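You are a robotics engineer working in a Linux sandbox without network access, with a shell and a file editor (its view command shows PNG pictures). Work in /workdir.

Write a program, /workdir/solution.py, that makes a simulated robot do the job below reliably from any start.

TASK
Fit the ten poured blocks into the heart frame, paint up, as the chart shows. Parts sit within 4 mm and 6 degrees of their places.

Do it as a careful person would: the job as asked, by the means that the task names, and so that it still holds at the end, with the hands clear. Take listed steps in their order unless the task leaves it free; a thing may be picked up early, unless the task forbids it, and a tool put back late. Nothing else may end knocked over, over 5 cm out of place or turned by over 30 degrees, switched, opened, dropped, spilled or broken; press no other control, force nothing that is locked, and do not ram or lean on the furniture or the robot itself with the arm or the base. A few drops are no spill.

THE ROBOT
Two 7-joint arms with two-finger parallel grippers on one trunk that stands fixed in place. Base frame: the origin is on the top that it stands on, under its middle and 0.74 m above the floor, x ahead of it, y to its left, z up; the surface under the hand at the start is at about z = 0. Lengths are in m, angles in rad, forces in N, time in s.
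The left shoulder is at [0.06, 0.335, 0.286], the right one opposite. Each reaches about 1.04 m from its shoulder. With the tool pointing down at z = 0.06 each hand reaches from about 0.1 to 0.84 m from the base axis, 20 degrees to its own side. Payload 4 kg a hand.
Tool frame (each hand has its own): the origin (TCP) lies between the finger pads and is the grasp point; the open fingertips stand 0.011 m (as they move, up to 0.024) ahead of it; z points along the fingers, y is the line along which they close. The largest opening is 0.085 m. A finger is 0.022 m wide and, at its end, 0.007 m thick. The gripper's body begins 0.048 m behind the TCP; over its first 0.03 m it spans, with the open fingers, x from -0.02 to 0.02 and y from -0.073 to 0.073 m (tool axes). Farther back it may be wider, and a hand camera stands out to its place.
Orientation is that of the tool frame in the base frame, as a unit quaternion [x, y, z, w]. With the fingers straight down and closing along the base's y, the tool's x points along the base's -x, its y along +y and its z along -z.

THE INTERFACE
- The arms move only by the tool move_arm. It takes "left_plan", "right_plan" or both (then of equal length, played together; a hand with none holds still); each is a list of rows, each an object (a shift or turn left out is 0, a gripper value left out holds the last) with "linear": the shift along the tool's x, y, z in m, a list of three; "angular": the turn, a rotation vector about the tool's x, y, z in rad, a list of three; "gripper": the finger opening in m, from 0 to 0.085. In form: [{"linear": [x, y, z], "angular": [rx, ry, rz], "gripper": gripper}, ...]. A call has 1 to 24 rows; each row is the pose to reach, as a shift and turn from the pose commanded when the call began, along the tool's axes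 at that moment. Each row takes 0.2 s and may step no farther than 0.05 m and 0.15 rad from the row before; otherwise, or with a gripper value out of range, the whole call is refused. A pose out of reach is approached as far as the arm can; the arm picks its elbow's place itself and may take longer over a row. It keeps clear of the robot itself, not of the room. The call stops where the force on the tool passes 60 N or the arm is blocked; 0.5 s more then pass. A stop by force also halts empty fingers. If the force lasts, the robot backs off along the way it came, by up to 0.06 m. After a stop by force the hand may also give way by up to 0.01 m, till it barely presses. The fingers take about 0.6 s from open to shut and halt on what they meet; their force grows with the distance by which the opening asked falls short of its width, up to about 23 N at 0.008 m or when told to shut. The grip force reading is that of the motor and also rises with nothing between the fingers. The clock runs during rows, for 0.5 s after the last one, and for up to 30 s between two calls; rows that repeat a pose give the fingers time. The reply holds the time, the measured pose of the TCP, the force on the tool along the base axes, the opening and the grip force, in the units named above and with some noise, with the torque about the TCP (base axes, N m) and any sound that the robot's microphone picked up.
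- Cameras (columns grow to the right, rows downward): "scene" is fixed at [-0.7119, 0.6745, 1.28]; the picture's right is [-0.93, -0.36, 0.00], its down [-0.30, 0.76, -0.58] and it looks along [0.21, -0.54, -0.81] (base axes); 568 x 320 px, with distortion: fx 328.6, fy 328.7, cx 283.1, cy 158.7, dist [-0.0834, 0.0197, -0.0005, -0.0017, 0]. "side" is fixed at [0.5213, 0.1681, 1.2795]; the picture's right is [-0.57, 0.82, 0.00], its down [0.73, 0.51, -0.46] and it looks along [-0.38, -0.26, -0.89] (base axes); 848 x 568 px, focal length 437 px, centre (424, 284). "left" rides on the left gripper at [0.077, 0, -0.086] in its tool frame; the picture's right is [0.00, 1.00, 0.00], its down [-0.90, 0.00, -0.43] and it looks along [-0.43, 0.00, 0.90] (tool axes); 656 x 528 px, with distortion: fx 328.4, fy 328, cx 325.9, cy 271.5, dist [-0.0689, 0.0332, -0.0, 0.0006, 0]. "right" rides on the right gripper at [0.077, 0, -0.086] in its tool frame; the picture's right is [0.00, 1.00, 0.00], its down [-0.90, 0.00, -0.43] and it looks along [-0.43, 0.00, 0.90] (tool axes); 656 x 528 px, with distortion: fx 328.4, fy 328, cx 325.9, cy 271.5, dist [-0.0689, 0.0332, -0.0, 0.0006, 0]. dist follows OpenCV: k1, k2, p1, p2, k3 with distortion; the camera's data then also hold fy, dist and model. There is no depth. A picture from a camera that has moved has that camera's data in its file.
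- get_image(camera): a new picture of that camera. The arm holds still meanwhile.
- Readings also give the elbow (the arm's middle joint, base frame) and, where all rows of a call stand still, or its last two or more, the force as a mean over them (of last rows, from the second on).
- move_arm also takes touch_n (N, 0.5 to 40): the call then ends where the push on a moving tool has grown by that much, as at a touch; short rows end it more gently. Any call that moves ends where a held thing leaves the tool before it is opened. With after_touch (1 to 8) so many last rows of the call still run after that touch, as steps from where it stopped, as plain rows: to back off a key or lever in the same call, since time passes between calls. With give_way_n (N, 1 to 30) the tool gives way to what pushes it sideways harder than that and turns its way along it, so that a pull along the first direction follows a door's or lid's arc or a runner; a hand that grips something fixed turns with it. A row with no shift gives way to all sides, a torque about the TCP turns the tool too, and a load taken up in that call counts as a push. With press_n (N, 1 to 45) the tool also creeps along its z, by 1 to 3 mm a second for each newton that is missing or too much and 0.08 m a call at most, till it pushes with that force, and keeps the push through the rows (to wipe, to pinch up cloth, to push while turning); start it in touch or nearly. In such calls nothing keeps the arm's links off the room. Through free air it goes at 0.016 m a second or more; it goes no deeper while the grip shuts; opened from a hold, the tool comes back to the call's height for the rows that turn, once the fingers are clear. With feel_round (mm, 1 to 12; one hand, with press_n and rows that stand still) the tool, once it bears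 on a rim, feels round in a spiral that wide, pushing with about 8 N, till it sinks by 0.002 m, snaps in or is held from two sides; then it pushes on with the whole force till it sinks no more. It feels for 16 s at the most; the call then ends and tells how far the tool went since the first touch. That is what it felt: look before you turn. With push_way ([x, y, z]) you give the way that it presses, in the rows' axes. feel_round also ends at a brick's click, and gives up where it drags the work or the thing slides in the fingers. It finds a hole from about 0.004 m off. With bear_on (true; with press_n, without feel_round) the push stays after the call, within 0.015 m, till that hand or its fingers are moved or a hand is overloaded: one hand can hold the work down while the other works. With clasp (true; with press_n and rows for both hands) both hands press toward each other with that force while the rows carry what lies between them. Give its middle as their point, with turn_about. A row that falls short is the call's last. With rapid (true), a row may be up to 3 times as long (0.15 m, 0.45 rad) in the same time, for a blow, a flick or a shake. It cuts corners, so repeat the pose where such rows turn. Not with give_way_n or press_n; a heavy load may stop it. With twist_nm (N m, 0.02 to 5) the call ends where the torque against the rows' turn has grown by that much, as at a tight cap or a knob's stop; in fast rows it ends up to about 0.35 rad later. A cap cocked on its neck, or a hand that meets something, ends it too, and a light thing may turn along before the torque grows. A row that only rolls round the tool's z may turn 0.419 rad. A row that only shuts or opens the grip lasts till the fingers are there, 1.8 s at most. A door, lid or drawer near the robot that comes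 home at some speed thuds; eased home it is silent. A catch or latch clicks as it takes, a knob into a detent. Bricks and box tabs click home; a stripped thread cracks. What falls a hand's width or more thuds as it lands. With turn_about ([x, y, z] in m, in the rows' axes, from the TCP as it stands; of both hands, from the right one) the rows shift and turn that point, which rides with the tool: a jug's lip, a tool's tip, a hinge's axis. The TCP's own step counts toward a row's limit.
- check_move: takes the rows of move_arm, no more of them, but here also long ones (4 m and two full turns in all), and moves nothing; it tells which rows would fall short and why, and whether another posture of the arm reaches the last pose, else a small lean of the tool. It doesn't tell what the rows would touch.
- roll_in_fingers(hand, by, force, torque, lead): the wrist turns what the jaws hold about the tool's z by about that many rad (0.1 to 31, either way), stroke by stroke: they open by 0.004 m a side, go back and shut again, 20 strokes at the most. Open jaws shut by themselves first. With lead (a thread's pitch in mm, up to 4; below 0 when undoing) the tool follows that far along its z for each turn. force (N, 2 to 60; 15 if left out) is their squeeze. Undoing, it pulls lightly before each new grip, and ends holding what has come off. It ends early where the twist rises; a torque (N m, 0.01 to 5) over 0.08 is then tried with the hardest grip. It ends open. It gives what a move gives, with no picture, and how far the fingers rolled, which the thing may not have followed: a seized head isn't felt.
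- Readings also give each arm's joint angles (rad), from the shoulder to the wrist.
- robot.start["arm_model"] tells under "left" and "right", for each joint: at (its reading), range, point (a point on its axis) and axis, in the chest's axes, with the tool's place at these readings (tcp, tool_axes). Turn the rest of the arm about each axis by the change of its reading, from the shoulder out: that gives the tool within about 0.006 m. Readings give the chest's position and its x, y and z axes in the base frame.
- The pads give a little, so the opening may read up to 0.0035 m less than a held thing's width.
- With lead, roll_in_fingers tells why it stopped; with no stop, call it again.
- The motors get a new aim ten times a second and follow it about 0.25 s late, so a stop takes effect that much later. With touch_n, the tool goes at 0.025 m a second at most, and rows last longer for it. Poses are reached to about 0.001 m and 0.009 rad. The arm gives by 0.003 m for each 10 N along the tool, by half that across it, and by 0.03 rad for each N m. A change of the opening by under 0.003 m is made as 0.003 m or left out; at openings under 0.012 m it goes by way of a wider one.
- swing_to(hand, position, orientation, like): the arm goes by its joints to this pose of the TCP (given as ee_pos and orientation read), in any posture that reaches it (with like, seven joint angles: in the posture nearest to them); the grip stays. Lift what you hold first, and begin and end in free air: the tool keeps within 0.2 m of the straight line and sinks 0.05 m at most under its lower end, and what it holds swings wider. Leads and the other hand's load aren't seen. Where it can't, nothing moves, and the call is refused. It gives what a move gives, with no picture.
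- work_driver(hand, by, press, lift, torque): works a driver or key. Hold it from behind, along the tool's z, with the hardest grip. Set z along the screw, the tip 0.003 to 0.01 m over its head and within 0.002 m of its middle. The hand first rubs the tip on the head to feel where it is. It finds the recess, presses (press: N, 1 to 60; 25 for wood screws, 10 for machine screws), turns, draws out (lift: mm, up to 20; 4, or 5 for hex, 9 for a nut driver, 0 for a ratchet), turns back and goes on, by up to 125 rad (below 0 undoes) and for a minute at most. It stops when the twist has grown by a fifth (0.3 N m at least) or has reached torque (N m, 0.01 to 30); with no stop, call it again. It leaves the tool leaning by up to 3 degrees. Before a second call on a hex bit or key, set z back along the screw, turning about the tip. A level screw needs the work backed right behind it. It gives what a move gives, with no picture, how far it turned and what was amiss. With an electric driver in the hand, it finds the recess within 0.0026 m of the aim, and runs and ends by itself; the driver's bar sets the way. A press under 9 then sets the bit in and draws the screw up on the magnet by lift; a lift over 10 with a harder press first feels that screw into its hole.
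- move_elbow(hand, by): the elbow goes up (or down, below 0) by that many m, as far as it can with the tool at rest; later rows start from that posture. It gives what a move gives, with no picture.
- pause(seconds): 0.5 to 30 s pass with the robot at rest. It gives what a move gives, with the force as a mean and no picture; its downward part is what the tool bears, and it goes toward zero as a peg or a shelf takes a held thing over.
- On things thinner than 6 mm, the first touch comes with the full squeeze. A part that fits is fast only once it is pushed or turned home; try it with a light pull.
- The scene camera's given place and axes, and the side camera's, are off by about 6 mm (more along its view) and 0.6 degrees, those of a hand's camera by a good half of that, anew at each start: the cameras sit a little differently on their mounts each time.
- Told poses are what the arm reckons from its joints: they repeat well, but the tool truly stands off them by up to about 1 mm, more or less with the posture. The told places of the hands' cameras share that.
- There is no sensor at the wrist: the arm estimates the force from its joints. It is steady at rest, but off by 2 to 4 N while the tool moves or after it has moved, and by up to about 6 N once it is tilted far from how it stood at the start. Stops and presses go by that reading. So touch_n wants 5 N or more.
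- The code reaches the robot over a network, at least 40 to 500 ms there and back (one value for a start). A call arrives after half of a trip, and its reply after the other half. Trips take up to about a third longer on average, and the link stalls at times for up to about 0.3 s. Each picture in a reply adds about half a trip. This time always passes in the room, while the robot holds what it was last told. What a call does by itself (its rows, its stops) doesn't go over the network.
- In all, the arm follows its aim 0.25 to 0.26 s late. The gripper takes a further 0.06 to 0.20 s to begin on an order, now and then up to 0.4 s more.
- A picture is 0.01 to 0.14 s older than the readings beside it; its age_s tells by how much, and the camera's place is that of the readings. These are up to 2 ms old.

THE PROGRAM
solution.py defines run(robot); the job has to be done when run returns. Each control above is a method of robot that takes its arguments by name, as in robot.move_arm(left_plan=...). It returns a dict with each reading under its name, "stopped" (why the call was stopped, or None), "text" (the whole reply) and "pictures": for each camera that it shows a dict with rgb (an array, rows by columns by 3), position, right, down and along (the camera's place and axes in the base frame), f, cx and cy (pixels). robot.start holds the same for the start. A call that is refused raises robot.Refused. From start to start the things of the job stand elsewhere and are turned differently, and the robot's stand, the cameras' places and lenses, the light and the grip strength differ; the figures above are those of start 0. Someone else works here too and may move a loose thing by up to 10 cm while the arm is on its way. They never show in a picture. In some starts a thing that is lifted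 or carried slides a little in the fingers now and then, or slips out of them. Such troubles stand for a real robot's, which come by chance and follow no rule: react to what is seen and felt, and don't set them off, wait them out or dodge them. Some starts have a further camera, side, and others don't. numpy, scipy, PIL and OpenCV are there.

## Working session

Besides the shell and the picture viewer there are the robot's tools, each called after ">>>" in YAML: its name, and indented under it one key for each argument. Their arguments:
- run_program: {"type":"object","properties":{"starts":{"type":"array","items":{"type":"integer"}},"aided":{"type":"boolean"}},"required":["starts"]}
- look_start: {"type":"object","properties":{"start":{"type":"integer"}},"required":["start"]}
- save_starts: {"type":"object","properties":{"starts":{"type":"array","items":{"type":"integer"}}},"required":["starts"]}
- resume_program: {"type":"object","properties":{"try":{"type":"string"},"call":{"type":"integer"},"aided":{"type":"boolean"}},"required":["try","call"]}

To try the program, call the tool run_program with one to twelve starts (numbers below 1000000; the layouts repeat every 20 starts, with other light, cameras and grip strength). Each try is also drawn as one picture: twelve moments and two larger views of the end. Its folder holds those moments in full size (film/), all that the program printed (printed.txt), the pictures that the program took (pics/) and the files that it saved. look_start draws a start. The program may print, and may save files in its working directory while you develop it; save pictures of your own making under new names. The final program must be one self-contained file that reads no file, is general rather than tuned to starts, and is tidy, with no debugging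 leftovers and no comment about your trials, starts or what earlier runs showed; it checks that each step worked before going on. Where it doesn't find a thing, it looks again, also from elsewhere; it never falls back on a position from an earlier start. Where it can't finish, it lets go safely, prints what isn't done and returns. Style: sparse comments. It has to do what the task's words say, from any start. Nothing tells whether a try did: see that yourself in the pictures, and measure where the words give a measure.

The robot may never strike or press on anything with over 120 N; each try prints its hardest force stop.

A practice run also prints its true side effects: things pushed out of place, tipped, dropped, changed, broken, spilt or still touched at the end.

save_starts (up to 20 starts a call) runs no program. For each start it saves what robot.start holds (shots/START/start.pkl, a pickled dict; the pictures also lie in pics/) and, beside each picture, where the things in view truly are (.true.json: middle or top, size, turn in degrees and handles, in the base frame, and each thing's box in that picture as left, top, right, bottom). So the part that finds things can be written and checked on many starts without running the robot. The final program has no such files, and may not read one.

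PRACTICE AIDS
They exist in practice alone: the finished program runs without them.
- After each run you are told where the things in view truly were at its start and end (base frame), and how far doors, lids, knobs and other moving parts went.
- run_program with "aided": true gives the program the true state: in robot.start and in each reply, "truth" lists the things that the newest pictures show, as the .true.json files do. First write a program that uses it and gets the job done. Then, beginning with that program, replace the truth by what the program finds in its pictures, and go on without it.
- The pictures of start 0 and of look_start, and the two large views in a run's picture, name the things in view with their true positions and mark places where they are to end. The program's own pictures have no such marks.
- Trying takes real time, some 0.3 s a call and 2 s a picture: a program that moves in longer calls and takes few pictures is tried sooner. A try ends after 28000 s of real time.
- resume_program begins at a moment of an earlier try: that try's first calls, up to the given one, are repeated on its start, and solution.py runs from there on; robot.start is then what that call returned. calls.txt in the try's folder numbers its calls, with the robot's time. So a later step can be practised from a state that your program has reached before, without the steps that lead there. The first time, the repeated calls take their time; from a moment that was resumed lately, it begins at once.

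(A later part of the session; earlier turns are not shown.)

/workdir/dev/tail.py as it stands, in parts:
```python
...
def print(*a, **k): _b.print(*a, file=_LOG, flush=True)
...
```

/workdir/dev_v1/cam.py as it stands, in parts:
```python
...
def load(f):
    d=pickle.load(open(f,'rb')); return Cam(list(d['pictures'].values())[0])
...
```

```bash
cd /workdir; sed -n 285,330p runs/009_start12/log.txt | cut -c1-260; echo; echo; sed -n 425,470p runs/009_start8/log.txt | cut -c1-260; sed -n 148,162p runs/009_start8/log.txt | cut -c1-260
```

```text
  SETDOWN tilt 2.58 rest tilt 3.14 [403.74 -30.62   0.  ]
  c201 t379 r -> (390.5 -33.0 100.2 | -4.504 0.000 -1.00) err [-0.03 -0.15 -0.01  4.86  0.12 -1.49] F [4.0, -1.4, -1.6] w30.8 q3567 0.6 -0.7 -0.7 -2.1 e0.55 
  held False [0.0, 0.0, 0.0] [  15.5     0.44  -15.23  887.11 1396.14  876.11]
  pic60 frame False (373.9 -227.8 28.8 -1.623) fit 0.92/0.08 missing [] measured [4] strangers [] low  4:0.87/0.79 4:0.88/0.79
  c203 t382 r -> (390.5 -33.0 47.4 | -4.504 0.000 -1.00) err [-0.23 -0.15 -0.5  -5.36  0.62  2.41] F [3.6, 0.8, -1.8] w30.8 q3567 0.6 -0.7 -0.8 -2.3 e0.48 
  c204 t384 r -> (390.5 -33.0 40.4 | -4.504 0.000 -1.00) err [-0.33  0.15  0.    3.03  0.22  2.94] F [3.7, -0.2, -1.5] w30.8 q3567 0.5 -0.6 -0.8 -2.3 e0.47 
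  c205 grip 39.0 -> 39.9
  c206 t389 r -> (340.9 -43.3 73.3 | -4.501 0.000 -1.00) err [0.62 0.57 0.75 1.61 2.3  2.85] F [2.4, -0.2, -1.7] w39.9 q3567 -0.7 -1.2 -1.7 -1.6 e0.48 
  c207 t391 r -> (341.5 -42.7 144.0 | -4.500 0.003 -0.99) err [-0.3  -0.4  -0.2   1.46 -2.06 -4.08] F [3.4, 0.3, -2.3] w39.9 q3567 -1.3 -1.4 -2.0 -1.4 e0.46 
  in frame: 0(-1.3 0.6 0.0 -0.6°) 1(0.6 0.2 0.2 -0.3°) 2(-1.0 0.9 0.0 0.2°) 5(0.7 0.9 0.1 -2.3°)
== c207 t391 block 6 middle right medium block None
  elbow right dt1.1 [ 0.68  1.17 -1.26  2.53 -1.37 -2.05 -1.37] [0.3661, -0.096, 0.4561] None
  c209 t395 r -> (404.1 -30.1 200.0 | -4.625 0.000 0.00) err [-0.49 -0.51  0.2  -1.42 -2.95  2.7 ] F [-0.8, 0.4, -0.8] w39.9 q3567 -1.7 -2.0 -1.7 -0.0 e0.47 
  pic61 frame True (374.0 -227.8 29.4 -1.624) fit 1.00/0.22 missing [6] measured [0] strangers [] low 
  elbow right dt3.7 [ 0.35  0.52 -0.56  1.62 -2.84 -1.09  0.67] [0.255, -0.2661, 0.653] None
  c212 grip 85.0 -> 84.7
   STOP None | []
   STOP None | []
   STOP None | []
  c216 t411 r -> (356.7 -14.1 165.0 | -0.225 0.000 0.00) err [    7.      -3.66     7.4  -1014.88     4.42    -0.7 ] F [0.7, -0.4, -0.1] w84.7 q3567 -2.1 -1.8 -2.0 3.1 e0.33 FAILED
middle right medium block: the move was cut short
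  RECOVER
  c217 t412 r -> (363.7 -17.8 192.4 | -1.240 0.004 -0.00) err [-2.    0.2  -0.4   0.02 -0.7  12.79] F [-1.9, -1.0, -1.2] w84.7 q3567 -2.1 -1.8 -2.1 3.1 e0.35 
  c218 grip 56.0 -> 55.9
  pic62 frame True (374.1 -227.5 28.5 -1.627) fit 0.96/0.37 missing [6] measured [8] strangers [] low 
== c219 t414 block 6 middle right medium block None
  elbow right dt1.7 [ 0.18  1.43 -2.09  1.72 -1.79 -2.06  3.06] [0.4719, -0.27, 0.3491] None
   STOP None | []
   STOP None | []
   STOP None | []
  c223 t419 r -> (404.1 -30.1 200.0 | -1.327 0.000 0.00) err [-36.89  10.39  -7.    70.11   3.82  12.06] F [-0.9, 1.2, -1.6] w55.9 q3567 -2.1 -1.8 -2.1 3.1 e0.35 FAILED
middle right medium block: the move was cut short
  RECOVER
  c224 t420 r -> (367.2 -19.7 213.0 | -1.257 0.004 0.01) err [ -1.    -0.4   -0.1  -10.     0.06  -0.02] F [0.7, 0.1, -1.9] w55.9 q3567 -2.1 -1.8 -2.1 3.1 e0.37 
  c225 grip 56.0 -> 55.9
  pic63 frame True (374.0 -227.6 28.6 -1.626) fit 1.00/0.42 missing [6] measured [8] strangers [] low 
== c226 t422 block 6 middle right medium block None
  elbow right dt1.7 [ 0.17  1.38 -2.09  1.68 -1.83 -2.05  3.06] [0.4689, -0.277, 0.3709] None
   STOP None | []
   STOP None | []
   STOP None | []
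  c230 t427 r -> (404.1 -30.1 200.0 | -1.342 0.000 0.00) err [-25.59   6.09   6.8   31.81   1.33  11.59] F [-2.3, 2.3, -1.0] w55.9 q3567 -2.1 -1.8 -2.0 3.1 e0.37 FAILED
middle right medium block: the move was cut short
  RECOVER
  c231 t428 r -> (378.5 -24.0 226.8 | -1.310 0.001 0.01) err [-2.2  -0.1  -0.6   2.85  4.85  6.35] F [0.2, 0.6, -3.2] w55.9 q3567 -2.1 -1.8 -2.1 3.1 e0.38 
  c232 grip 56.0 -> 55.9


  pic86 frame False (292.4 -85.8 29.2 1.387) fit 0.00/0.00 missing [] measured [6] strangers [] low 
  c305 t552 r -> (268.9 143.9 47.4 | 0.064 -0.000 0.97) err [ 0.25 -0.42 -0.31 -2.32 -2.98 -5.1 ] F [-0.1, 1.1, 1.9] w35.7 q3567 0.4 0.9 -1.3 1.4 e0.52 
  c306 t554 r -> (268.9 143.9 40.4 | 0.064 -0.000 0.97) err [-0.05  0.08 -0.51  2.23  1.11  3.98] F [-0.8, 3.4, 0.4] w35.7 q3567 0.4 0.9 -1.3 1.4 e0.51 
  c307 grip 43.0 -> 43.2
  c308 t558 r -> (271.8 94.4 74.6 | 0.066 0.001 0.97) err [-0.51 -0.05 -0.18  0.    0.    0.  ] F [-1.2, 3.1, -0.7] w43.2 q3567 0.5 1.0 -1.3 1.5 e0.54 
  c309 t559 r -> (271.3 94.4 144.4 | 0.066 0.001 0.97) err [ 1.5 -0.2  0.6  0.   0.   0. ] F [0.0, 3.7, -0.6] w43.2 q3567 0.5 1.2 -1.2 1.3 e0.62 
  in frame: 0(-1.0 -0.1 0.0 -0.3°) 1(1.1 -0.4 0.2 -0.2°) 2(-1.2 0.4 0.0 -0.0°) 3(-1.4 0.3 0.0 -0.5°) 4(-0.8 0.2 0.0 0.1°)
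== c309 t559 block 5 upper right medium block None
  c310 t562 r -> (265.8 152.2 200.0 | 0.226 0.000 0.00) err [-1.17 -0.01 -0.1   0.69 -1.99 -0.23] F [-2.1, -0.1, 1.1] w43.2 q3567 0.9 2.5 -1.3 -0.5 e0.60 
  pic87 frame True (291.6 -86.0 29.9 1.385) fit 0.89/0.45 missing [5] measured [1, 6] strangers [] low 
  elbow right dt2.4 [ 1.36  0.6   0.34  1.4   2.94 -1.18 -0.78] [0.1151, -0.0959, 0.631] None
  c313 grip 85.0 -> 85.1
  c314 t568 r -> (216.2 145.9 165.0 | 0.212 0.000 0.00) err [-0.56  0.56 -0.5  -1.48  1.99  0.21] F [0.3, 0.8, 1.1] w85.1 q3567 0.5 2.8 -1.1 -0.8 e0.63 
  pic88 frame True (292.4 -85.9 28.7 1.387) fit 0.93/0.39 missing [5] measured [1, 6, 8] strangers [] low 
  c316 t572 r -> (261.0 202.0 165.0 | -1.432 0.000 0.00) err [ 0.05 -0.28  0.5  -1.4  -8.66  2.24] F [-1.5, 0.4, 1.9] w85.1 q3567 0.9 2.5 -1.3 -2.2 e0.56 
  pic89 frame True (292.0 -85.4 29.2 1.386) fit 0.89/0.59 missing [5] measured [6, 8] strangers [] low 
  elbow right dt2.2 [ 1.41  0.74  0.37  1.25  2.88 -1.19 -2.46] [0.113, -0.048, 0.5941] None
   STOP None | []
   STOP None | []
   STOP None | []
  c321 t581 r -> (315.1 160.5 165.0 | -3.050 0.000 0.00) err [ -8.97   5.66   0.2  270.73   3.21   4.65] F [-1.2, 1.6, 0.9] w85.1 q3567 2.0 1.6 -2.0 -3.1 e0.34 FAILED
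upper right medium block: the move was cut short
  RECOVER
  c322 t582 r -> (306.1 166.2 185.2 | -2.780 0.003 0.00) err [ 0.1  -1.3   0.2   8.22 -1.25 -4.29] F [0.4, 1.6, -0.2] w85.1 q3567 2.0 1.6 -2.1 -3.1 e0.35 
  c323 grip 56.0 -> 56.4
  pic90 frame True (292.6 -86.1 29.3 1.383) fit 0.98/0.30 missing [5] measured [1, 4, 6, 8] strangers [] low 
== c324 t584 block 5 upper right medium block None
  elbow right dt1.4 [ 1.66  1.4   2.04  1.32  1.63 -2.06 -3.06] [0.0368, 0.0851, 0.352] None
  c326 t587 r -> (265.8 152.2 200.0 | -2.715 0.000 0.00) err [-0.47  1.49  0.   -5.73  2.79 -3.49] F [0.3, 1.3, -0.6] w56.4 q3567 2.0 1.7 -2.0 -3.0 e0.37 
  pic91 frame True (292.9 -86.1 29.2 1.385) fit 0.92/0.46 missing [5] measured [1, 4, 6, 8] strangers [] low 
  elbow right dt1.3 [ 1.77  1.36  2.03  1.41  1.73 -2.05 -2.99] [-0.0059, 0.0771, 0.3701] None
  c329 grip 85.0 -> 85.1
  elbow right dt0.9 [ 1.77  1.36  2.03  1.41  1.73 -2.05 -2.99] [-0.0059, 0.0771, 0.3701] None
   STOP None | []
   STOP None | []
   STOP None | []
  c333 t593 r -> (216.2 145.9 165.0 | 0.212 0.000 0.00) err [   48.74     7.76    35.1  -2899.52     0.9     -3.9 ] F [0.4, -0.2, 0.4] w85.1 q3567 2.0 1.7 -2.0 -3.0 e0.37 FAILED
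upper right medium block: the move was cut short
  RECOVER
  c334 t594 r -> (264.9 153.7 220.1 | -2.688 0.001 -0.00) err [-0.1  -0.1  -0.3   1.95  0.    0.  ] F [1.9, 0.9, -1.6] w85.1 q3567 2.0 1.8 -2.0 -3.0 e0.41 
  c335 grip 56.0 -> 56.4
  pic92 frame True (293.1 -86.1 29.4 1.385) fit 0.90/0.53 missing [5] measured [6, 8] strangers [] low 
== c336 t595 block 5 upper right medium block None
  elbow right dt1.7 [ 1.82  1.1   1.7   1.38  2.01 -1.78 -3.06] [-0.0219, 0.0391, 0.4711] None
  c338 t599 r -> (265.8 152.2 200.0 | -2.688 0.000 0.00) err [ 0.83 -0.71 -0.6   0.14 -4.8   3.  ] F [1.5, -0.9, 1.9] w56.4 q3567 1.7 2.0 -1.7 -3.0 e0.46 
  pic93 frame True (292.6 -86.2 29.3 1.384) fit 0.89/0.47 missing [5] measured [1, 4, 6, 8] strangers [] low 
  c106 t189 r -> (279.5 138.7 93.5 | -0.398 0.000 0.99) err [ 0.21  0.33 -0.34 -2.89 -4.52  0.25] F [-0.5, 3.2, 1.8] w30.8 q3567 -0.4 3.1 1.2 -1.2 e0.56 
  held False [0.0, 0.0, 0.0] [  15.5     1.93  -16.21  937.55 1377.47  922.52]
  pic32 frame False (292.1 -86.4 28.7 1.386) fit 0.00/0.00 missing [] measured [2, 6] strangers [] low  8:0.70/1.00 8:0.74/1.00
  c108 t192 r -> (279.5 138.7 49.4 | -0.398 0.000 0.99) err [ 0.11 -0.67 -0.06  4.8  -0.21 -4.37] F [-0.4, 2.3, 1.0] w30.8 q3567 -0.5 3.1 1.3 -1.0 e0.48 
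  c109 t194 r -> (279.5 138.7 42.4 | -0.398 0.000 0.99) err [ 0.51  1.03 -0.46 -4.31  0.25 -3.49] F [-0.9, 2.1, 2.7] w30.8 q3567 -0.5 3.1 1.3 -1.0 e0.47 
  c110 grip 39.0 -> 39.6
   STOP None | []
   STOP None | []
   STOP None | []
  c113 t199 r -> (260.1 93.0 74.7 | -0.403 0.000 0.99) err [  7.59  18.78 -11.76   0.     0.     0.  ] F [-1.0, 3.0, -0.5] w39.6 q3567 -1.3 2.8 1.6 -0.1 e0.26 FAILED
   STOP None | []
  c114 t201 r -> (267.7 111.8 132.9 | -0.403 0.000 0.99) err [  0.9    0.9  -59.5   -0.79   2.65  -0.54] F [1.5, 3.7, 0.5] w39.6 q3567 -1.5 2.8 1.7 0.1 e0.18 FAILED
  in frame: 0(-0.4 -0.3 0.1 -0.1°) 1(1.2 -0.5 0.1 -0.1°)
== c114 t201 block 5 upper right medium block None
  elbow right dt1.8 [ 0.32  1.51 -1.2   2.53  2.82  1.54 -0.29] [0.4611, -0.208, 0.3189] None
```

```bash
cd /workdir; python3 - <<'E'
import pickle, numpy as np
np.set_printoptions(precision=4, suppress=True, linewidth=200)
for n in (0,7):
    s=pickle.load(open(f'shots/{n}/start.pkl','rb'))
    for h in ('left','right'):
        m=s['arm_model'][h]
        for k,v in m.items(): print(h,k,np.array(v).tolist())
    print(s['chest position'], s['chest axes'])
E
grep -n "^[a-zA-Z=]" runs/009_start15/log.txt | cut -c1-120 | head -70
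```

```text
left at [-0.05376, 0.36652, -0.68382, 1.63223, 0.24295, 1.22958, 2.46196]
left range [[-3.05433, 3.05433], [-2.19911, 2.19911], [-3.05433, 3.05433], [0.03491, 2.53073], [-3.05433, 3.05433], [-2.04204, 2.04204], [-3.05433, 3.05433]]
left point [[0.06, 0.33, -0.1283], [0.0597, 0.3354, 0.0], [0.1347, 0.3458, 0.1964], [0.2065, 0.3447, 0.3943], [0.3558, 0.2161, 0.326], [0.4333, 0.1533, 0.2905], [0.4332, 0.1532, 0.1231]]
left axis [[0.0, 0.0, -1.0], [-0.0537, 0.9986, 0.0], [0.3579, 0.0192, 0.9336], [0.5474, 0.8056, -0.2265], [0.7331, -0.5922, -0.3346], [0.6285, 0.7778, 0.0003], [0.0002, 0.0002, -1.0]]
left slides [False, False, False, False, False, False, False]
left tcp [0.4333, 0.1532, -0.019]
left tool_axes [[-1.0, 0.0, -0.0002], [0.0, 1.0, 0.0002], [0.0002, 0.0002, -1.0]]
right at [-0.59533, 0.5503, -1.00897, 1.57464, 0.47944, 1.28474, 2.65674]
right range [[-3.05433, 3.05433], [-2.19911, 2.19911], [-3.05433, 3.05433], [0.03491, 2.53073], [-3.05433, 3.05433], [-2.04204, 2.04204], [-3.05433, 3.05433]]
right point [[0.06, -0.33, -0.1283], [0.057, -0.3345, 0.0], [0.1445, -0.4014, 0.1794], [0.2337, -0.4577, 0.3615], [0.4087, -0.3591, 0.3056], [0.4985, -0.3116, 0.2757], [0.4985, -0.3115, 0.1082]]
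right axis [[0.0, 0.0, 1.0], [0.5608, 0.8279, 0.0], [-0.4329, 0.2933, -0.8524], [-0.2984, 0.8456, 0.4425], [-0.8489, -0.4471, 0.2819], [-0.466, 0.8848, 0.0], [-0.0002, -0.0001, 1.0]]
right slides [False, False, False, False, False, False, False]
right tcp [0.4985, -0.3114, -0.0338]
right tool_axes [[-1.0, 0.0001, -0.0002], [0.0001, 1.0, 0.0001], [0.0002, 0.0001, -1.0]]
[0.0002, -0.0003, 0.286] [[1.0, -0.0002, 0.0], [0.0002, 1.0, 0.0], [0.0, 0.0, 1.0]]
left at [-0.15656, 0.46286, -0.61401, 1.53781, 0.27681, 1.22749, 2.63999]
left range [[-3.05433, 3.05433], [-2.19911, 2.19911], [-3.05433, 3.05433], [0.03491, 2.53073], [-3.05433, 3.05433], [-2.04204, 2.04204], [-3.05433, 3.05433]]
left point [[0.06, 0.33, -0.1283], [0.0592, 0.3353, 0.0], [0.1509, 0.3562, 0.1883], [0.2413, 0.3652, 0.3782], [0.4111, 0.2652, 0.3099], [0.4985, 0.2171, 0.2744], [0.4987, 0.2169, 0.107]]
left axis [[0.0, 0.0, -1.0], [-0.1558, 0.9878, 0.0], [0.441, 0.0696, 0.8948], [0.3819, 0.8877, -0.2572], [0.8263, -0.4526, -0.3352], [0.4805, 0.877, 0.0003], [0.0015, -0.0004, -1.0]]
left slides [False, False, False, False, False, False, False]
left tcp [0.4989, 0.2168, -0.0351]
left tool_axes [[-1.0, -0.0004, -0.0015], [-0.0004, 1.0, -0.0004], [0.0015, -0.0004, -1.0]]
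right at [-0.61174, 0.562, -1.31685, 1.44164, 0.54315, 1.54444, 2.46545]
right range [[-3.05433, 3.05433], [-2.19911, 2.19911], [-3.05433, 3.05433], [0.03491, 2.53073], [-3.05433, 3.05433], [-2.04204, 2.04204], [-3.05433, 3.05433]]
right point [[0.06, -0.33, -0.1283], [0.0569, -0.3344, 0.0], [0.145, -0.404, 0.1781], [0.2335, -0.4641, 0.3594], [0.3927, -0.3294, 0.3577], [0.4752, -0.263, 0.3552], [0.4755, -0.2628, 0.1877]]
right axis [[0.0, 0.0, 1.0], [0.5742, 0.8187, 0.0], [-0.4363, 0.306, -0.8462], [-0.5263, 0.676, 0.5158], [-0.78, -0.6254, 0.0238], [-0.6256, 0.7802, -0.001], [-0.0027, -0.0008, 1.0]]
right slides [False, False, False, False, False, False, False]
right tcp [0.4759, -0.2626, 0.0457]
right tool_axes [[-1.0, 0.0003, -0.0027], [0.0003, 1.0, 0.0009], [0.0027, 0.0008, -1.0]]
[0.0, -0.0001, 0.2858] [[1.0, -0.0002, 0.0], [0.0002, 1.0, 0.0], [0.0, 0.0, 1.0]]
18:== c11 t20 block 1 right low block [436.47  92.25  20.  ]
30:== c18 t36 block 1 right low block [436.47  92.25  20.  ]
43:right low block: the move was cut short
49:== c30 t51 block 1 right low block [416.47 -49.23  46.18]
68:== c43 t72 block 1 right low block [413.55  98.01  20.15]
78:right low block: the lift was cut short
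84:== c54 t84 block 2 upper left medium block None
87:== c56 t86 block 1 right low block [408.27  92.55  20.38]
100:right low block: the move was cut short
106:== c68 t103 block 1 right low block [ 395.28 -157.18   40.08]
130:== c83 t121 block 0 left low block [ 173.81 -250.35   20.01]
147:== c95 t147 block 0 left low block [ 174.78 -251.38   19.95]
159:TOSS 0 (405.4 -20.4 85.5 | 3.105 0.002 0.00)
163:left low block: tossed
169:== c112 t171 block 0 left low block [406.09 -16.19  49.73]
193:== c127 t192 block 2 upper left medium block [251.08  68.68  31.03]
218:== c143 t215 block 5 upper right medium block [ 457.78 -308.32   30.95]
244:== c160 t244 block 6 middle right medium block [163.98  62.67  31.25]
268:== c175 t266 block 7 lower right medium block [ 342.2  -253.41   30.98]
279:TOSS 7 (368.4 -146.1 110.7 | -3.222 -0.544 -0.51)
283:lower right medium block: tossed
289:== c191 t286 block 7 lower right medium block None
304:== c203 t310 block 7 lower right medium block [356.21 -78.8   37.94]
323:== c216 t342 block 7 lower right medium block None
332:lower right medium block: the move was cut short
337:== c227 t361 block 7 lower right medium block None
348:lower right medium block: the move was cut short
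353:== c239 t374 block 7 lower right medium block None
364:lower right medium block: the move was cut short
369:== c251 t386 block 7 lower right medium block None
380:lower right medium block: the move was cut short
385:== c263 t398 block 7 lower right medium block None
396:lower right medium block: the move was cut short
401:== c275 t411 block 7 lower right medium block None
412:lower right medium block: the move was cut short
417:== c287 t424 block 7 lower right medium block None
428:lower right medium block: the move was cut short
433:== c299 t437 block 7 lower right medium block None
444:lower right medium block: the move was cut short
449:== c311 t449 block 7 lower right medium block None
460:lower right medium block: the move was cut short
465:== c323 t462 block 7 lower right medium block None
476:lower right medium block: the move was cut short
481:== c335 t475 block 7 lower right medium block None
492:lower right medium block: the move was cut short
497:== c347 t488 block 7 lower right medium block None
508:lower right medium block: the move was cut short
513:== c359 t500 block 7 lower right medium block None
524:lower right medium block: the move was cut short
529:== c371 t512 block 7 lower right medium block None
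540:lower right medium block: the move was cut short
545:== c383 t525 block 7 lower right medium block None
556:lower right medium block: the move was cut short
561:== c395 t538 block 7 lower right medium block None
572:lower right medium block: the move was cut short
577:== c407 t551 block 7 lower right medium block None
588:lower right medium block: the move was cut short
596:Not done: middle left medium block, lower left medium block, lower right medium block, upper tall block, lower tall 
```

```bash
cd /workdir; grep -n "^[a-zA-Z=]" runs/009_start9/log.txt | cut -c1-120 | tail -32; tail -42 runs/009_start9/log.txt | cut -c1-330
```

```text
144:== c100 t182 block 5 upper right medium block [ 354.29 -142.83   51.1 ]
168:== c115 t207 block 6 middle right medium block [151.52 110.04  30.98]
193:== c132 t240 block 3 middle left medium block [ 289.38 -341.44   30.77]
206:== c140 t259 block 3 middle left medium block [ 289.38 -341.44   30.77]
230:== c156 t287 block 4 lower left medium block [227.58  84.65  31.28]
241:TOSS 4 (345.9 -70.1 105.5 | -0.445 -0.000 0.00)
245:lower left medium block: tossed
251:== c173 t313 block 4 lower left medium block [326.86 -34.38  61.92]
257:lower left medium block: the block has been moved
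262:== c180 t324 block 4 lower left medium block [326.2  -34.5   64.91]
281:== c194 t351 block 4 lower left medium block [361.57  82.23  31.62]
305:== c210 t377 block 7 lower right medium block [ 186.71 -346.13   31.24]
327:== c226 t404 block 7 lower right medium block [ 188.22 -327.48   30.93]
349:== c241 t425 block 7 lower right medium block [ 188.28 -327.9    31.25]
371:== c256 t446 block 7 lower right medium block [ 188.53 -328.02   30.99]
393:== c271 t466 block 7 lower right medium block [ 187.43 -327.7    30.98]
415:== c286 t487 block 7 lower right medium block [ 187.43 -328.22   31.19]
437:== c301 t508 block 7 lower right medium block [ 188.19 -327.76   31.04]
459:== c316 t529 block 7 lower right medium block [ 188.04 -328.     31.15]
481:== c331 t550 block 7 lower right medium block [ 187.75 -327.74   31.02]
503:== c346 t570 block 7 lower right medium block [ 187.32 -328.     31.11]
525:== c361 t592 block 7 lower right medium block [ 188.1  -328.13   31.07]
547:== c376 t612 block 7 lower right medium block [ 188.45 -327.9    31.05]
569:== c391 t634 block 7 lower right medium block [ 188.17 -327.83   31.12]
591:== c406 t654 block 7 lower right medium block [ 188.63 -327.76   31.16]
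613:== c421 t675 block 7 lower right medium block [ 188.09 -327.92   31.01]
635:== c436 t696 block 7 lower right medium block [ 187.71 -328.67   31.24]
657:== c451 t716 block 7 lower right medium block [ 188.31 -328.4    31.34]
679:== c466 t737 block 7 lower right medium block [ 187.61 -327.38   30.99]
701:== c481 t758 block 7 lower right medium block [ 188.35 -328.2    31.01]
723:== c496 t779 block 7 lower right medium block [ 188.06 -327.47   31.25]
749:Not done: lower right medium block, upper tall block, lower tall block
  c486 t764 l -> (188.6 -323.7 33.4 | 1.435 0.250 0.00) err [-0.22 -0.45  0.3  -5.53 -2.75 -3.34] F [0.5, -0.3, 0.9] w56.0 q3567 0.3 -0.5 0.7 0.7 e0.52 
  c487 grip 0.0 -> 35.3
  pic135 frame False (328.6 -122.1 29.2 -1.982) fit 0.00/0.00 missing [] measured [7] strangers [] low 
  c489 t768 l -> (188.3 -323.7 94.8 | 1.429 0.247 -0.00) err [ 0.9  -0.1   0.42  0.    0.    0.  ] F [1.8, 0.7, 0.9] w35.3 q3567 0.3 -0.4 0.8 0.6 e0.55 
  held True [0.0, 0.0, 1.0] [   0.17    3.68   10.75 -248.22   -3.57    3.69]
  SETDOWN tilt 0.00 rest tilt 0.00 [ 187.85 -327.32   31.  ]
  c490 t770 l -> (188.6 -323.0 94.8 | 1.429 0.248 0.00) err [-0.45 -0.24 -0.02  2.5  -2.03  4.17] F [1.2, 1.0, 0.8] w35.3 q3567 0.3 -0.4 0.9 0.7 e0.55 
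  held True [0.99] [   0.16    3.7    10.76 -248.46   -3.68    3.9 ]
  pic136 frame False (328.6 -122.1 29.2 -1.982) fit 0.00/0.02 missing [] measured [] strangers [] low 
  c492 t774 l -> (188.6 -322.9 41.5 | 1.429 0.248 0.00) err [-0.24  0.05 -0.48  1.99  0.13 -1.81] F [3.4, -0.3, 1.3] w35.3 q3567 0.3 -0.5 0.7 0.7 e0.53 
  c493 t776 l -> (188.6 -322.9 32.0 | 1.429 0.248 0.00) err [-0.24 -0.35  1.62  1.83 -1.36 -3.15] F [0.4, 1.0, 3.5] w35.3 q3567 0.3 -0.5 0.7 0.7 e0.52 
  c494 grip 56.0 -> 56.0
  c495 t779 l -> (188.8 -322.4 92.6 | 1.422 0.247 -0.00) err [ 0.74  0.06 -0.1   0.    0.    0.  ] F [1.0, 0.1, -0.5] w56.0 q3567 0.3 -0.4 0.8 0.7 e0.55 
  pic137 frame False (328.6 -122.1 29.2 -1.982) fit 0.00/0.02 missing [] measured [7] strangers [] low 
  in frame: 0(0.7 -0.2 -0.0 0.2°) 1(1.1 0.2 0.0 -0.1°) 2(0.3 0.4 -0.0 0.1°) 3(0.5 0.9 0.0 -0.2°) 4(1.6 -0.1 0.1 0.0°) 5(1.2 1.1 -0.0 -0.3°) 6(1.5 1.2 0.0 -0.2°)
== c496 t779 block 7 lower right medium block [ 188.06 -327.47   31.25]
  entry [-6.75 -4.75] room 2.51 now [  208.77   -25.53   -20.4     -1.54     2.97 -1302.05]
   check left hand would fall short: row 8, 9, 10, 11 (row 8: the arm would meet the other arm; short by 0.16 m and 0.0 rad; another posture of the arm reaches the last pose)
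  plan left cost 1.91 (188.1 -327.5 40.0 | 1.428 0.000 0.00) (295.0 -146.3 60.3 | 2.730 -0.001 0.00) False
   check left hand would fall short: row 8, 9, 10, 11, 12 (row 8: the arm would meet the other arm; short by 0.16 m and 0.0 rad; another posture of the arm reaches the last pose)
  plan left cost 3.98 (188.1 -327.5 40.0 | 4.569 0.000 0.00) (295.0 -146.3 60.3 | -0.412 0.001 0.00) False
  plan left cost 0.87 (188.7 -322.9 33.4 | 1.428 0.250 0.00) (188.5 -322.8 33.4 | 1.428 0.250 0.00) True
  c500 t782 l -> (188.7 -322.9 78.4 | 1.428 0.250 0.00) err [-0.31 -0.46 -0.1   5.49  3.65  8.18] F [0.8, -0.3, 1.7] w56.0 q3567 0.3 -0.5 0.8 0.7 e0.54 
  pic138 frame False (328.6 -122.1 29.2 -1.982) fit 0.00/0.00 missing [] measured [7] strangers [] low 
  c502 t785 l -> (188.4 -323.1 33.4 | 1.428 0.250 0.00) err [-0.02  0.21 -0.7   2.48 -2.91 -3.15] F [2.1, 0.0, 2.2] w56.0 q3567 0.3 -0.5 0.7 0.7 e0.52 
  c503 grip 0.0 -> 35.3
  pic139 frame False (328.6 -122.1 29.2 -1.982) fit 0.00/0.00 missing [] measured [7] strangers [] low 
  c505 t790 l -> (188.1 -323.0 94.5 | 1.431 0.250 -0.00) err [0.4  0.2  0.45 0.   0.   0.  ] F [0.4, -0.4, -0.8] w35.3 q3567 0.3 -0.4 0.8 0.6 e0.55 
  held True [0.0, 0.0, 1.0] [   0.23    3.7    10.97 -250.78   -3.3     1.76]
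  SETDOWN tilt 0.00 rest tilt 0.00 [ 187.83 -327.31   31.  ]
  c506 t792 l -> (188.7 -323.0 94.6 | 1.426 0.251 0.00) err [-0.09 -0.41 -0.79 -3.38 -0.77 -1.55] F [0.2, 1.6, 2.4] w35.3 q3567 0.3 -0.4 0.8 0.7 e0.55 
  held True [0.99] [   0.21    3.71   10.98 -250.98   -3.26    2.17]
  pic140 frame False (328.6 -122.1 29.2 -1.982) fit 0.00/0.01 missing [] measured [] strangers [] low 
  c508 t795 l -> (188.7 -323.0 41.3 | 1.425 0.251 0.00) err [-0.38 -0.12 -0.15 -2.96 -0.97 -1.55] F [1.0, 0.3, 1.0] w35.3 q3567 0.3 -0.5 0.7 0.7 e0.53 
  c509 t797 l -> (188.7 -323.0 31.8 | 1.425 0.251 0.00) err [ 0.12 -0.42  1.65  9.14 -1.97  4.33] F [1.7, 0.4, 2.9] w35.3 q3567 0.3 -0.5 0.7 0.7 e0.52 
  c510 grip 56.0 -> 56.0
  c511 t800 l -> (188.7 -322.8 92.2 | 1.430 0.250 0.00) err [-0.03  0.02 -0.1   0.    0.    0.  ] F [0.6, 1.4, 0.4] w56.0 q3567 0.3 -0.4 0.8 0.7 e0.55 
  pic141 frame False (328.6 -122.1 29.2 -1.982) fit 0.00/0.01 missing [] measured [7] strangers [] low 
  in frame: 0(0.7 -0.2 -0.0 0.2°) 1(1.1 0.2 0.0 -0.1°) 2(0.3 0.4 -0.0 0.1°) 3(0.5 0.9 0.0 -0.2°) 4(1.6 -0.1 0.1 0.0°) 5(1.2 1.1 -0.0 -0.3°) 6(1.5 1.2 0.0 -0.2°)
  c513 t803 l -> (188.7 -322.8 300.0 | 1.430 0.250 0.00) err [ 1.1   0.5   0.1   1.38 -1.66 -1.15] F [1.0, -0.8, 0.6] w56.0 q3567 0.4 -0.4 1.4 0.5 e0.60 
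  c514 t804 r -> (240.4 -558.9 362.7 | -2.050 0.000 0.00) err [ 0.2   0.2  -0.9   2.75 -1.71 -1.04] F [1.4, 0.5, -0.8] w56.0 q3567 0.1 0.0 1.5 2.0 e0.71 
Not done: lower right medium block, upper tall block, lower tall block
```

```bash
cd /workdir; sed -n 30,129p runs/009_start15/log.txt | cut -c1-190; grep -c "left the tool" runs/00[789]*/log.txt
```

```text
== c18 t36 block 1 right low block [436.47  92.25  20.  ]
  entry [-3.75 -1.  ] room 3.04 now [-264.31   38.4   -19.91   -0.89    0.43 -895.39]
  plan right cost 0.11 (436.5 92.3 34.0 | -4.044 0.000 0.00) (396.3 -171.8 54.1 | -3.148 0.001 0.00) True
  c20 t40 r -> (436.5 92.3 79.0 | -4.044 0.000 0.00) err [-1.07 -0.05 -0.61  1.64 -3.66  6.21] F [-0.2, 1.8, 0.6] w56.2 q3567 0.4 -0.4 1.0 -1.5 e0.56 
  pic10 frame True (366.6 -100.6 28.2 -1.574) fit 0.95/0.25 missing [] measured [1] strangers [] low 
  c22 t42 r -> (438.6 91.4 34.0 | -4.050 0.000 0.00) err [ 0.47 -0.34  0.49 -2.94  3.59 -1.76] F [-0.7, 2.6, 2.5] w55.9 q3567 0.4 -0.4 0.9 -1.5 e0.54 
  c23 grip 0.0 -> 35.3
  pic11 frame False (366.6 -100.6 28.2 -1.574) fit 1.00/0.13 missing [] measured [1] strangers [] low 
  c25 t45 r -> (439.1 91.0 86.4 | -4.053 0.004 -0.00) err [-0.1   0.3  -0.35  1.8   0.    0.  ] F [-0.2, 1.3, 0.1] w35.3 q3567 0.4 -0.4 1.0 -1.5 e0.56 
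  held False [0.99, 0.72, 0.84] [ 0.28 -0.71 -0.04 -4.94 -3.34 -5.19]
  entry [-3.75 -1.  ] room 3.04 now [-263.58   42.36  -18.68   -1.61    0.31 -913.67]
   STOP stopped in row 8 (right hand): the held thing left the tool; the commanded  | []
  c26 t48 r -> (395.1 -168.0 86.4 | -3.139 0.005 0.00) err [  35.31   98.85   -0.72 -380.79   -4.12   -6.27] F [-0.9, 1.8, 0.8] w0.0 q3567 0.3 -0.2 0.7 -0.8 e0.63 FAILED
right low block: the move was cut short
  RECOVER
  c27 grip 0.0 -> 0.0
  c28 t50 r -> (430.4 -69.2 150.0 | -3.520 0.001 -0.01) err [ 0.2  -0.1   0.5  -0.01  1.59 -2.34] F [-0.8, 2.1, 1.2] w0.0 q3567 0.3 -0.2 0.9 -0.8 e0.65 
  c29 grip 56.0 -> 55.5
  pic12 frame True (367.6 -100.3 29.2 -1.574) fit 0.88/0.87 missing [] measured [1, 7, 8] strangers [] low  6:-0.28/1.00 1:0.25/1.00
== c30 t51 block 1 right low block [416.47 -49.23  46.18]
  entry [-3.75 -1.  ] room 3.04 now [-122.65   19.64    6.    235.05  478.63 -829.4 ]
  plan right cost 1.06 (412.8 -52.7 55.1 | -3.989 0.000 -0.52) (413.6 96.6 30.2 | -3.989 -0.019 0.00) True
  c32 t56 r -> (396.1 -67.4 94.2 | -3.989 0.000 -0.52) err [-0.23 -0.35  0.53 -6.46  1.92 -1.26] F [-1.6, 2.0, 3.2] w55.5 q3567 -0.5 -0.7 -0.3 -0.8 e0.65 
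  pic13 frame True (367.4 -100.7 29.4 -1.576) fit 0.91/0.37 missing [] measured [1] strangers [] low 
  c34 t59 r -> (412.7 -53.3 55.1 | -3.991 -0.001 -0.52) err [ 0.34  0.68 -0.65  5.49 -4.68  1.18] F [-1.1, 1.5, 2.6] w55.5 q3567 -0.5 -0.6 -0.4 -0.8 e0.61 
  c35 grip 0.0 -> 35.3
  c36 t61 r -> (412.9 -52.8 87.0 | -3.987 -0.005 -0.52) err [-0.5   0.2  -0.15  1.04 -0.76  3.02] F [-1.9, 1.6, 1.4] w35.3 q3567 -0.5 -0.7 -0.3 -0.7 e0.65 
  held False [0.96, 0.99, 0.0] [ 0.   -0.19  4.04 18.88  0.   -0.  ]
  SETDOWN tilt 0.00 rest tilt 0.00 [413.39  96.86  20.  ]
  c37 t64 r -> (413.6 96.6 82.3 | -3.989 -0.019 0.00) err [ 1.06 -0.98  0.13 -2.16  4.48  2.12] F [-1.9, 1.6, 1.8] w35.3 q3567 0.6 -0.6 1.0 -1.3 e0.56 
  held True [0.99] [ 0.25 -0.79  4.02 19.13 -0.41 -1.82]
  pic14 frame True (366.8 -100.6 28.8 -1.578) fit 0.89/0.23 missing [] measured [] strangers [] low 
  c39 t67 r -> (414.2 96.3 38.2 | -3.987 -0.019 0.00) err [-0.83  0.71 -0.42 -2.16  0.25  1.93] F [-2.6, 2.9, 2.5] w35.3 q3567 0.6 -0.6 0.9 -1.3 e0.54 
  c40 t69 r -> (414.2 96.3 28.7 | -3.987 -0.019 0.00) err [ 0.07  1.11  1.78  6.91 -6.47 -8.3 ] F [-3.0, 1.4, 6.6] w35.3 q3567 0.6 -0.6 0.9 -1.2 e0.53 
  c41 grip 56.0 -> 56.2
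  c42 t72 r -> (414.4 96.2 88.7 | -3.980 -0.026 -0.01) err [-0.53  0.43  0.1   0.    1.83 -0.81] F [-0.8, 2.3, 1.7] w55.9 q3567 0.6 -0.6 1.0 -1.3 e0.56 
  pic15 frame True (366.8 -100.5 28.8 -1.576) fit 0.84/0.23 missing [] measured [1] strangers [] low 
  in frame: 
== c43 t72 block 1 right low block [413.55  98.01  20.15]
  entry [-3.75 -1.  ] room 3.04 now [-270.18   16.65  -19.57   -0.79    0.6  -834.66]
  plan right cost 0.08 (413.5 98.0 34.0 | -3.981 0.000 0.00) (395.5 -172.1 53.8 | -3.147 -0.000 0.00) True
  c45 t74 r -> (413.5 98.0 79.0 | -3.981 0.000 0.00) err [ 0.15 -0.01 -0.21  1.97  1.63  3.65] F [-0.7, 1.3, 1.9] w55.9 q3567 0.6 -0.5 1.0 -1.3 e0.55 
  pic16 frame True (367.2 -100.6 28.7 -1.574) fit 0.82/0.23 missing [] measured [1] strangers [] low 
  c47 t77 r -> (413.6 98.1 34.0 | -3.980 0.000 0.00) err [-0.17  0.41 -0.01  0.63  1.63  3.65] F [-0.2, 1.7, 2.7] w55.9 q3567 0.6 -0.6 0.9 -1.3 e0.53 
  c48 grip 0.0 -> 35.3
  pic17 frame False (367.2 -100.6 28.7 -1.574) fit 0.95/0.12 missing [] measured [1] strangers [] low 
   STOP stopped in row 4 (right hand): the held thing left the tool; the commanded  | []
  c50 t80 r -> (413.4 98.6 86.0 | -3.988 -0.001 0.00) err [-0.5   0.    0.23  0.    2.64  1.  ] F [-0.7, 1.9, 0.4] w0.0 q3567 0.6 -0.5 1.0 -1.3 e0.56 FAILED
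right low block: the lift was cut short
  RECOVER
  c51 grip 0.0 -> 0.0
  c52 t82 r -> (412.9 98.5 150.0 | -3.988 0.002 0.00) err [ 0.6   0.    0.9  -0.   -0.82 -1.82] F [-0.7, 1.8, 0.8] w0.0 q3567 0.7 -0.5 1.2 -1.4 e0.58 
  c53 grip 56.0 -> 55.9
  pic18 frame True (366.8 -100.3 29.1 -1.576) fit 1.00/0.36 missing [2] measured [1] strangers [(0.27, 0.07)] low  2:-0.09/1.00 2:-0.12/1.00 2:0.38/1.00 2:0.35/1.00 1:0.34/1.00 2:0.27/1.00 2
== c54 t84 block 2 upper left medium block None
  c55 t86 r -> (250.1 71.2 200.0 | -3.741 0.000 0.00) err [-0.62  0.1   0.    1.27 -2.5  -1.32] F [-0.2, 2.9, 2.0] w55.9 q3567 0.7 -0.3 1.1 -1.4 e0.66 
  pic19 frame True (367.3 -100.6 29.0 -1.574) fit 1.00/0.30 missing [] measured [1, 2, 6, 8, 9] strangers [] low  2:0.43/1.00
== c56 t86 block 1 right low block [408.27  92.55  20.38]
  entry [-3.75 -1.  ] room 3.04 now [ -264.71    11.25   -19.65    -4.42     0.28 -1220.13]
  plan right cost 0.15 (408.3 92.6 34.0 | -4.365 0.000 0.00) (396.1 -172.1 54.1 | -3.145 -0.000 0.00) True
  c58 t89 r -> (408.3 92.6 79.0 | -4.365 0.000 0.00) err [ 0.73 -0.35 -0.31 -1.8   2.3   3.27] F [-0.4, 2.0, 1.8] w55.9 q3567 0.7 -0.6 1.0 -1.6 e0.55 
  pic20 frame True (366.4 -100.3 28.8 -1.575) fit 0.85/0.22 missing [] measured [1, 2] strangers [] low 
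  c60 t92 r -> (408.1 93.0 34.0 | -4.368 0.000 0.00) err [ 0.18 -0.8   0.19  3.52 -0.66 -4.42] F [-1.8, 0.5, 1.8] w55.9 q3567 0.7 -0.7 0.9 -1.6 e0.53 
  c61 grip 0.0 -> 35.3
  pic21 frame False (366.4 -100.3 28.8 -1.575) fit 0.88/0.14 missing [] measured [1] strangers [] low 
  c63 t95 r -> (408.3 92.3 86.4 | -4.364 -0.001 -0.00) err [-0.4   0.4  -0.11  0.    0.    0.  ] F [-0.2, 1.2, 0.7] w35.3 q3567 0.7 -0.6 1.0 -1.6 e0.56 
  held True [0.0, 0.98, 0.0] [ 0.29 -0.67  0.21 -0.39 -4.58 -2.38]
  entry [-3.75 -1.  ] room 3.04 now [ -264.78    11.6    -19.43    -1.07     0.79 -1220.83]
   STOP stopped in row 12 (right hand): the held thing left the tool; the commanded | []
  c64 t99 r -> (394.8 -167.8 86.4 | -3.143 0.000 0.00) err [-0.44  0.22  0.06  1.76  1.6  -2.  ] F [0.8, 2.6, -0.7] w0.0 q3567 0.4 -0.3 0.6 -0.1 e0.65 FAILED
right low block: the move was cut short
  RECOVER
  c65 grip 0.0 -> 0.0
  c66 t101 r -> (394.4 -167.6 150.0 | -3.142 0.002 -0.00) err [-0.5   0.2   0.2  -0.01  2.   -2.  ] F [-1.5, 2.4, -0.7] w0.0 q3567 0.5 -0.2 0.8 -0.2 e0.68 
  c67 grip 56.0 -> 55.9
  pic22 frame True (368.2 -100.3 29.1 -1.574) fit 0.99/0.88 missing [] measured [1, 2, 5, 7] strangers [] low  1:0.39/1.00
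== c68 t103 block 1 right low block [ 395.28 -157.18   40.08]
  entry [-3.75 -1.  ] room 3.04 now [-14.68  -1.78   0.04  -1.8    0.1   -9.55]
  plan right cost 0.21 (395.3 -157.2 54.1 | -3.155 0.000 0.00) (397.0 -171.9 54.0 | -3.145 0.000 0.00) True
  c70 t105 r -> (395.3 -157.2 99.1 | -3.155 0.000 0.00) err [-0.19 -0.62 -0.26  3.24  0.    0.  ] F [-1.0, 2.2, 3.0] w55.9 q3567 0.4 -0.3 0.7 -0.2 e0.66 
  pic23 frame True (368.0 -100.4 29.1 -1.575) fit 0.98/0.79 missing [] measured [1, 5, 7] strangers [] low  9:0.26/0.50
  c72 t108 r -> (395.1 -157.3 54.1 | -3.155 -0.003 0.00) err [ 0.87  0.11  0.58 -6.11 -1.35  4.04] F [-1.1, 0.9, 3.4] w55.9 q3567 0.3 -0.4 0.5 -0.1 e0.64 
  c73 grip 0.0 -> 35.3
  pic24 frame True (367.9 -100.6 29.2 -1.576) fit 0.87/0.50 missing [] measured [1] strangers [] low 
  c75 t111 r -> (395.9 -157.2 86.7 | -3.162 -0.006 0.00) err [-0.2  -0.1   0.35  2.    2.   -0.02] F [-1.7, 0.8, -0.1] w35.3 q3567 0.4 -0.3 0.6 -0.2 e0.65 
  held True [0.97, 0.99, 0.0] [ 0.36 -0.97 -0.22  2.14  4.64  2.91]
  entry [-3.75 -1.  ] room 3.04 now [-14.5   -1.89   0.07  -1.47  -0.1  -12.25]
  c76 t113 r -> (396.7 -168.0 86.6 | -3.149 -0.002 0.00) err [-0.38  0.8  -0.66 -2.22 -1.91 -7.98] F [-0.4, 3.8, 0.8] w35.3 q3567 0.4 -0.3 0.6 -0.1 e0.65 
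  held True [0.97] [ 0.36 -0.91 -0.17  1.24  4.49  2.36]
  pic25 frame True (367.9 -100.2 29.1 -1.575) fit 0.94/0.59 missing [] measured [] strangers [] low 
  entry [-3.75 -1.  ] room 3.04 now [-4.22 -1.42 31.31 -1.32 13.5  -3.31]
  c78 t116 r -> (396.6 -167.6 55.6 | -3.148 -0.001 0.00) err [-0.03 -0.71 -0.09 -1.31  3.23 -2.01] F [-1.0, 1.0, 1.7] w35.3 q3567 0.4 -0.4 0.5 -0.1 e0.64 
  held True [0.98] [ 0.35 -0.89 -0.12  0.74  4.38  2.16]
  pic26 frame True (368.1 -100.5 29.2 -1.573) fit 0.84/0.40 missing [] measured [] strangers [] low 
  seat [0.88 0.  ] now [-3.39 -1.28  1.03  3.83  4.89 -3.37]
  c80 t118 r -> (397.9 -172.5 54.0 | -3.146 -0.001 0.00) err [ 0.19 -0.07  0.64  6.62 -5.27  1.99] F [-0.4, 3.3, 1.5] w35.3 q3567 0.4 -0.4 0.5 -0.1 e0.64 
  c81 grip 56.0 -> 56.2
  c82 t121 r -> (398.0 -172.1 114.6 | -3.140 -0.002 0.01) err [-0.1  -0.56 -0.1   0.01  2.    0.  ] F [-0.7, 0.6, 0.3] w55.9 q3567 0.4 -0.3 0.7 -0.2 e0.66 
  pic27 frame True (368.0 -100.8 29.0 -1.573) fit 0.93/0.76 missing [] measured [1, 2, 5] strangers [] low  9:-0.14/0.45
  in frame: 1(0.9 0.4 0.1 0.3°)
runs/008_start11/log.txt:0
runs/008_start15/log.txt:0
runs/008_start6/log.txt:0
runs/009_start12/log.txt:0
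runs/009_start15/log.txt:3
runs/009_start8/log.txt:0
runs/009_start9/log.txt:0
```

```bash
cd /workdir; sed -n '205,234p' runs/009_start12/calls.txt | cut -c1-150; cat dev/build.sh dev/ed.py; sed -n 304,336p runs/009_start15/log.txt | cut -c1-200
```

```text
205 385.7 s move_arm
206 389.0 s move_arm
207 390.9 s move_arm
208 392.0 s move_elbow
209 395.3 s move_arm
210 395.6 s get_image
211 399.0 s move_elbow
212 400.7 s move_arm
213 406.1 s move_arm
214 408.4 s move_arm
215 409.7 s move_arm
216 410.7 s move_arm
217 412.1 s move_arm
218 413.6 s move_arm
219 413.9 s get_image
220 415.3 s move_elbow
221 416.3 s move_arm
222 417.5 s move_arm
223 418.8 s move_arm
224 420.1 s move_arm
225 421.5 s move_arm
226 421.8 s get_image
227 423.2 s move_elbow
228 424.2 s move_arm
229 425.7 s move_arm
230 427.0 s move_arm
231 428.4 s move_arm
232 429.7 s move_arm
233 430.3 s get_image
234 431.7 s move_elbow
#!/bin/bash
cd /workdir; cat dev/p[0-9]_*.py > dev/src.py
if [ "$1" = dev ]; then cat dev/src.py dev/tail.py > solution.py; fi
if [ "$1" = dev ] && [ -n "$2" ]; then cat dev/$2.py >> solution.py; fi
if [ "$1" = final ]; then cp dev/src.py solution.py; fi
def sub(f,a,b):
    f='/workdir/dev/'+f; s=open(f).read(); assert s.count(a)==1,(s.count(a),a); open(f,'w').write(s.replace(a,b))
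def block(f,start,end,new):
    f='/workdir/dev/'+f; s=open(f).read(); assert s.count(start)==1,(s.count(start),start); i=s.index(start); j=s.index(end,i+1) if end else len(s); open(f,'w').write(s[:i]+new+s[j:])
P1,P2,P3,P4,P5='p1_geometry.py','p2_vision.py','p3_arm.py','p4_scene.py','p5_job.py'
== c203 t310 block 7 lower right medium block [356.21 -78.8   37.94]
  entry [-4.75 -3.5 ] room 1.98 now [  -57.33     9.59   -12.81  -132.15 -1549.12  -148.85]
  plan right cost 0.56 (340.1 -91.6 59.0 | -3.326 0.000 0.00) (345.6 95.9 37.7 | -4.112 0.000 -0.91) True
  c205 t324 r -> (340.1 -91.6 104.0 | -3.326 0.000 0.00) err [ 1.19  0.26 -0.06  2.48  2.72  7.78] F [-1.3, 2.3, 1.1] w52.1 q3567 0.3 -0.2 0.7 -0.7 e0.66 
  pic62 frame True (367.5 -100.3 29.0 -1.576) fit 0.98/0.55 missing [] measured [0, 1, 2, 5, 6] strangers [] low 
  c207 t326 r -> (340.0 -91.4 59.2 | -3.326 0.000 0.00) err [-0.53  0.26  0.03  0.49 -4.15  2.36] F [-1.9, 1.0, 1.7] w52.1 q3567 0.3 -0.3 0.5 -0.6 e0.64 
  c208 grip 0.0 -> 31.2
  c209 t329 r -> (339.3 -91.3 100.4 | -3.324 -0.002 -0.00) err [-0.4   0.    0.08  1.99  1.99 -0.18] F [-0.3, 2.3, 0.5] w31.2 q3567 0.3 -0.2 0.6 -0.6 e0.66 
  held True [0.98, 0.99, 0.99] [  -15.5     13.48    -6.76     6.98 -1554.47    -7.09]
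  SETDOWN tilt 0.64 rest tilt 0.00 [356.58  87.08  31.  ]
  c210 t332 r -> (345.6 95.9 97.1 | -4.112 0.000 -0.91) err [ 0.69 -0.3   0.16 -5.61  1.03 -3.24] F [-2.7, 0.4, 2.0] w31.2 q3567 -0.6 -0.9 -1.2 -1.2 e0.57 
  held False [0.0, 0.0, 0.0] [  -15.5     13.48    -6.76     6.98 -1554.47    -7.09]
  pic63 frame False (367.5 -100.3 29.0 -1.576) fit 0.00/0.05 missing [] measured [] strangers [] low 
  c212 t336 r -> (345.6 95.9 45.7 | -4.112 0.000 -0.91) err [ 0.09  0.2   0.02  5.6   0.64 -0.03] F [-1.9, 0.7, 4.0] w31.2 q3567 -0.5 -0.8 -1.3 -1.3 e0.52 
  c213 t337 r -> (345.6 95.9 38.7 | -4.112 0.000 -0.91) err [-0.31  0.2  -0.18 -4.4   0.7  -0.03] F [-0.4, 1.3, 2.3] w31.2 q3567 -0.5 -0.8 -1.3 -1.3 e0.51 
  c214 grip 39.0 -> 39.1
  c215 t341 r -> (306.0 69.4 75.0 | -4.116 0.001 -0.91) err [-0.19 -0.37  0.29  0.    0.    0.  ] F [-1.7, 2.0, 2.4] w39.1 q3567 -0.6 -0.9 -1.3 -1.4 e0.54 
  c216 t342 r -> (305.8 69.0 145.3 | -4.116 0.001 -0.91) err [-0.3  0.2 -0.2  0.   0.   0. ] F [-1.1, -0.5, 1.6] w39.1 q3567 -0.6 -1.0 -1.1 -1.2 e0.62 
  in frame: 0(-0.6 0.5 0.1 0.1°) 1(1.1 0.7 0.1 0.7°) 2(-0.5 1.0 0.0 0.0°) 5(0.4 0.9 0.1 -0.4°) 6(1.7 1.3 0.1 0.8°)
== c216 t342 block 7 lower right medium block None
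  c217 t346 r -> (354.7 92.4 200.0 | -4.380 0.000 0.00) err [ 1.22  0.28 -0.2  -1.49 -2.56  6.74] F [-3.1, 2.8, 0.4] w39.1 q3567 -1.0 -2.5 -1.3 0.4 e0.59 
  pic64 frame True (366.8 -100.4 28.9 -1.578) fit 1.00/0.31 missing [7] measured [0, 8] strangers [(0.39, 0.11)] low  7:0.32/1.00 7:0.30/1.00
  elbow right dt2.5 [ 0.77  0.6  -0.31  1.41 -2.96 -1.16  0.8 ] [0.233, -0.169, 0.634] None
  c220 grip 85.0 -> 85.1
   STOP None | []
   STOP None | []
   STOP None | []
  c224 t358 r -> (338.0 115.2 165.0 | -0.029 0.000 0.00) err [    5.36    -7.14     9.6  -1272.38    -1.59     1.21] F [-1.5, 2.4, 0.7] w85.1 q3567 -2.0 -1.6 -2.0 3.1 e0.34 FAILED
lower right medium block: the move was cut short
  RECOVER
  c225 t360 r -> (343.4 108.1 194.6 | -1.301 -0.002 0.00) err [-1.8  0.2  0.   0.   0.   0. ] F [-2.4, 1.1, 0.2] w85.1 q3567 -2.0 -1.6 -2.1 3.1 e0.35 
  c226 grip 56.0 -> 56.2
  pic65 frame True (367.3 -100.1 28.7 -1.576) fit 0.87/0.34 missing [7] measured [4, 8] strangers [(0.39, 0.12)] low  7:0.38/1.00 7:0.28/1.00
```

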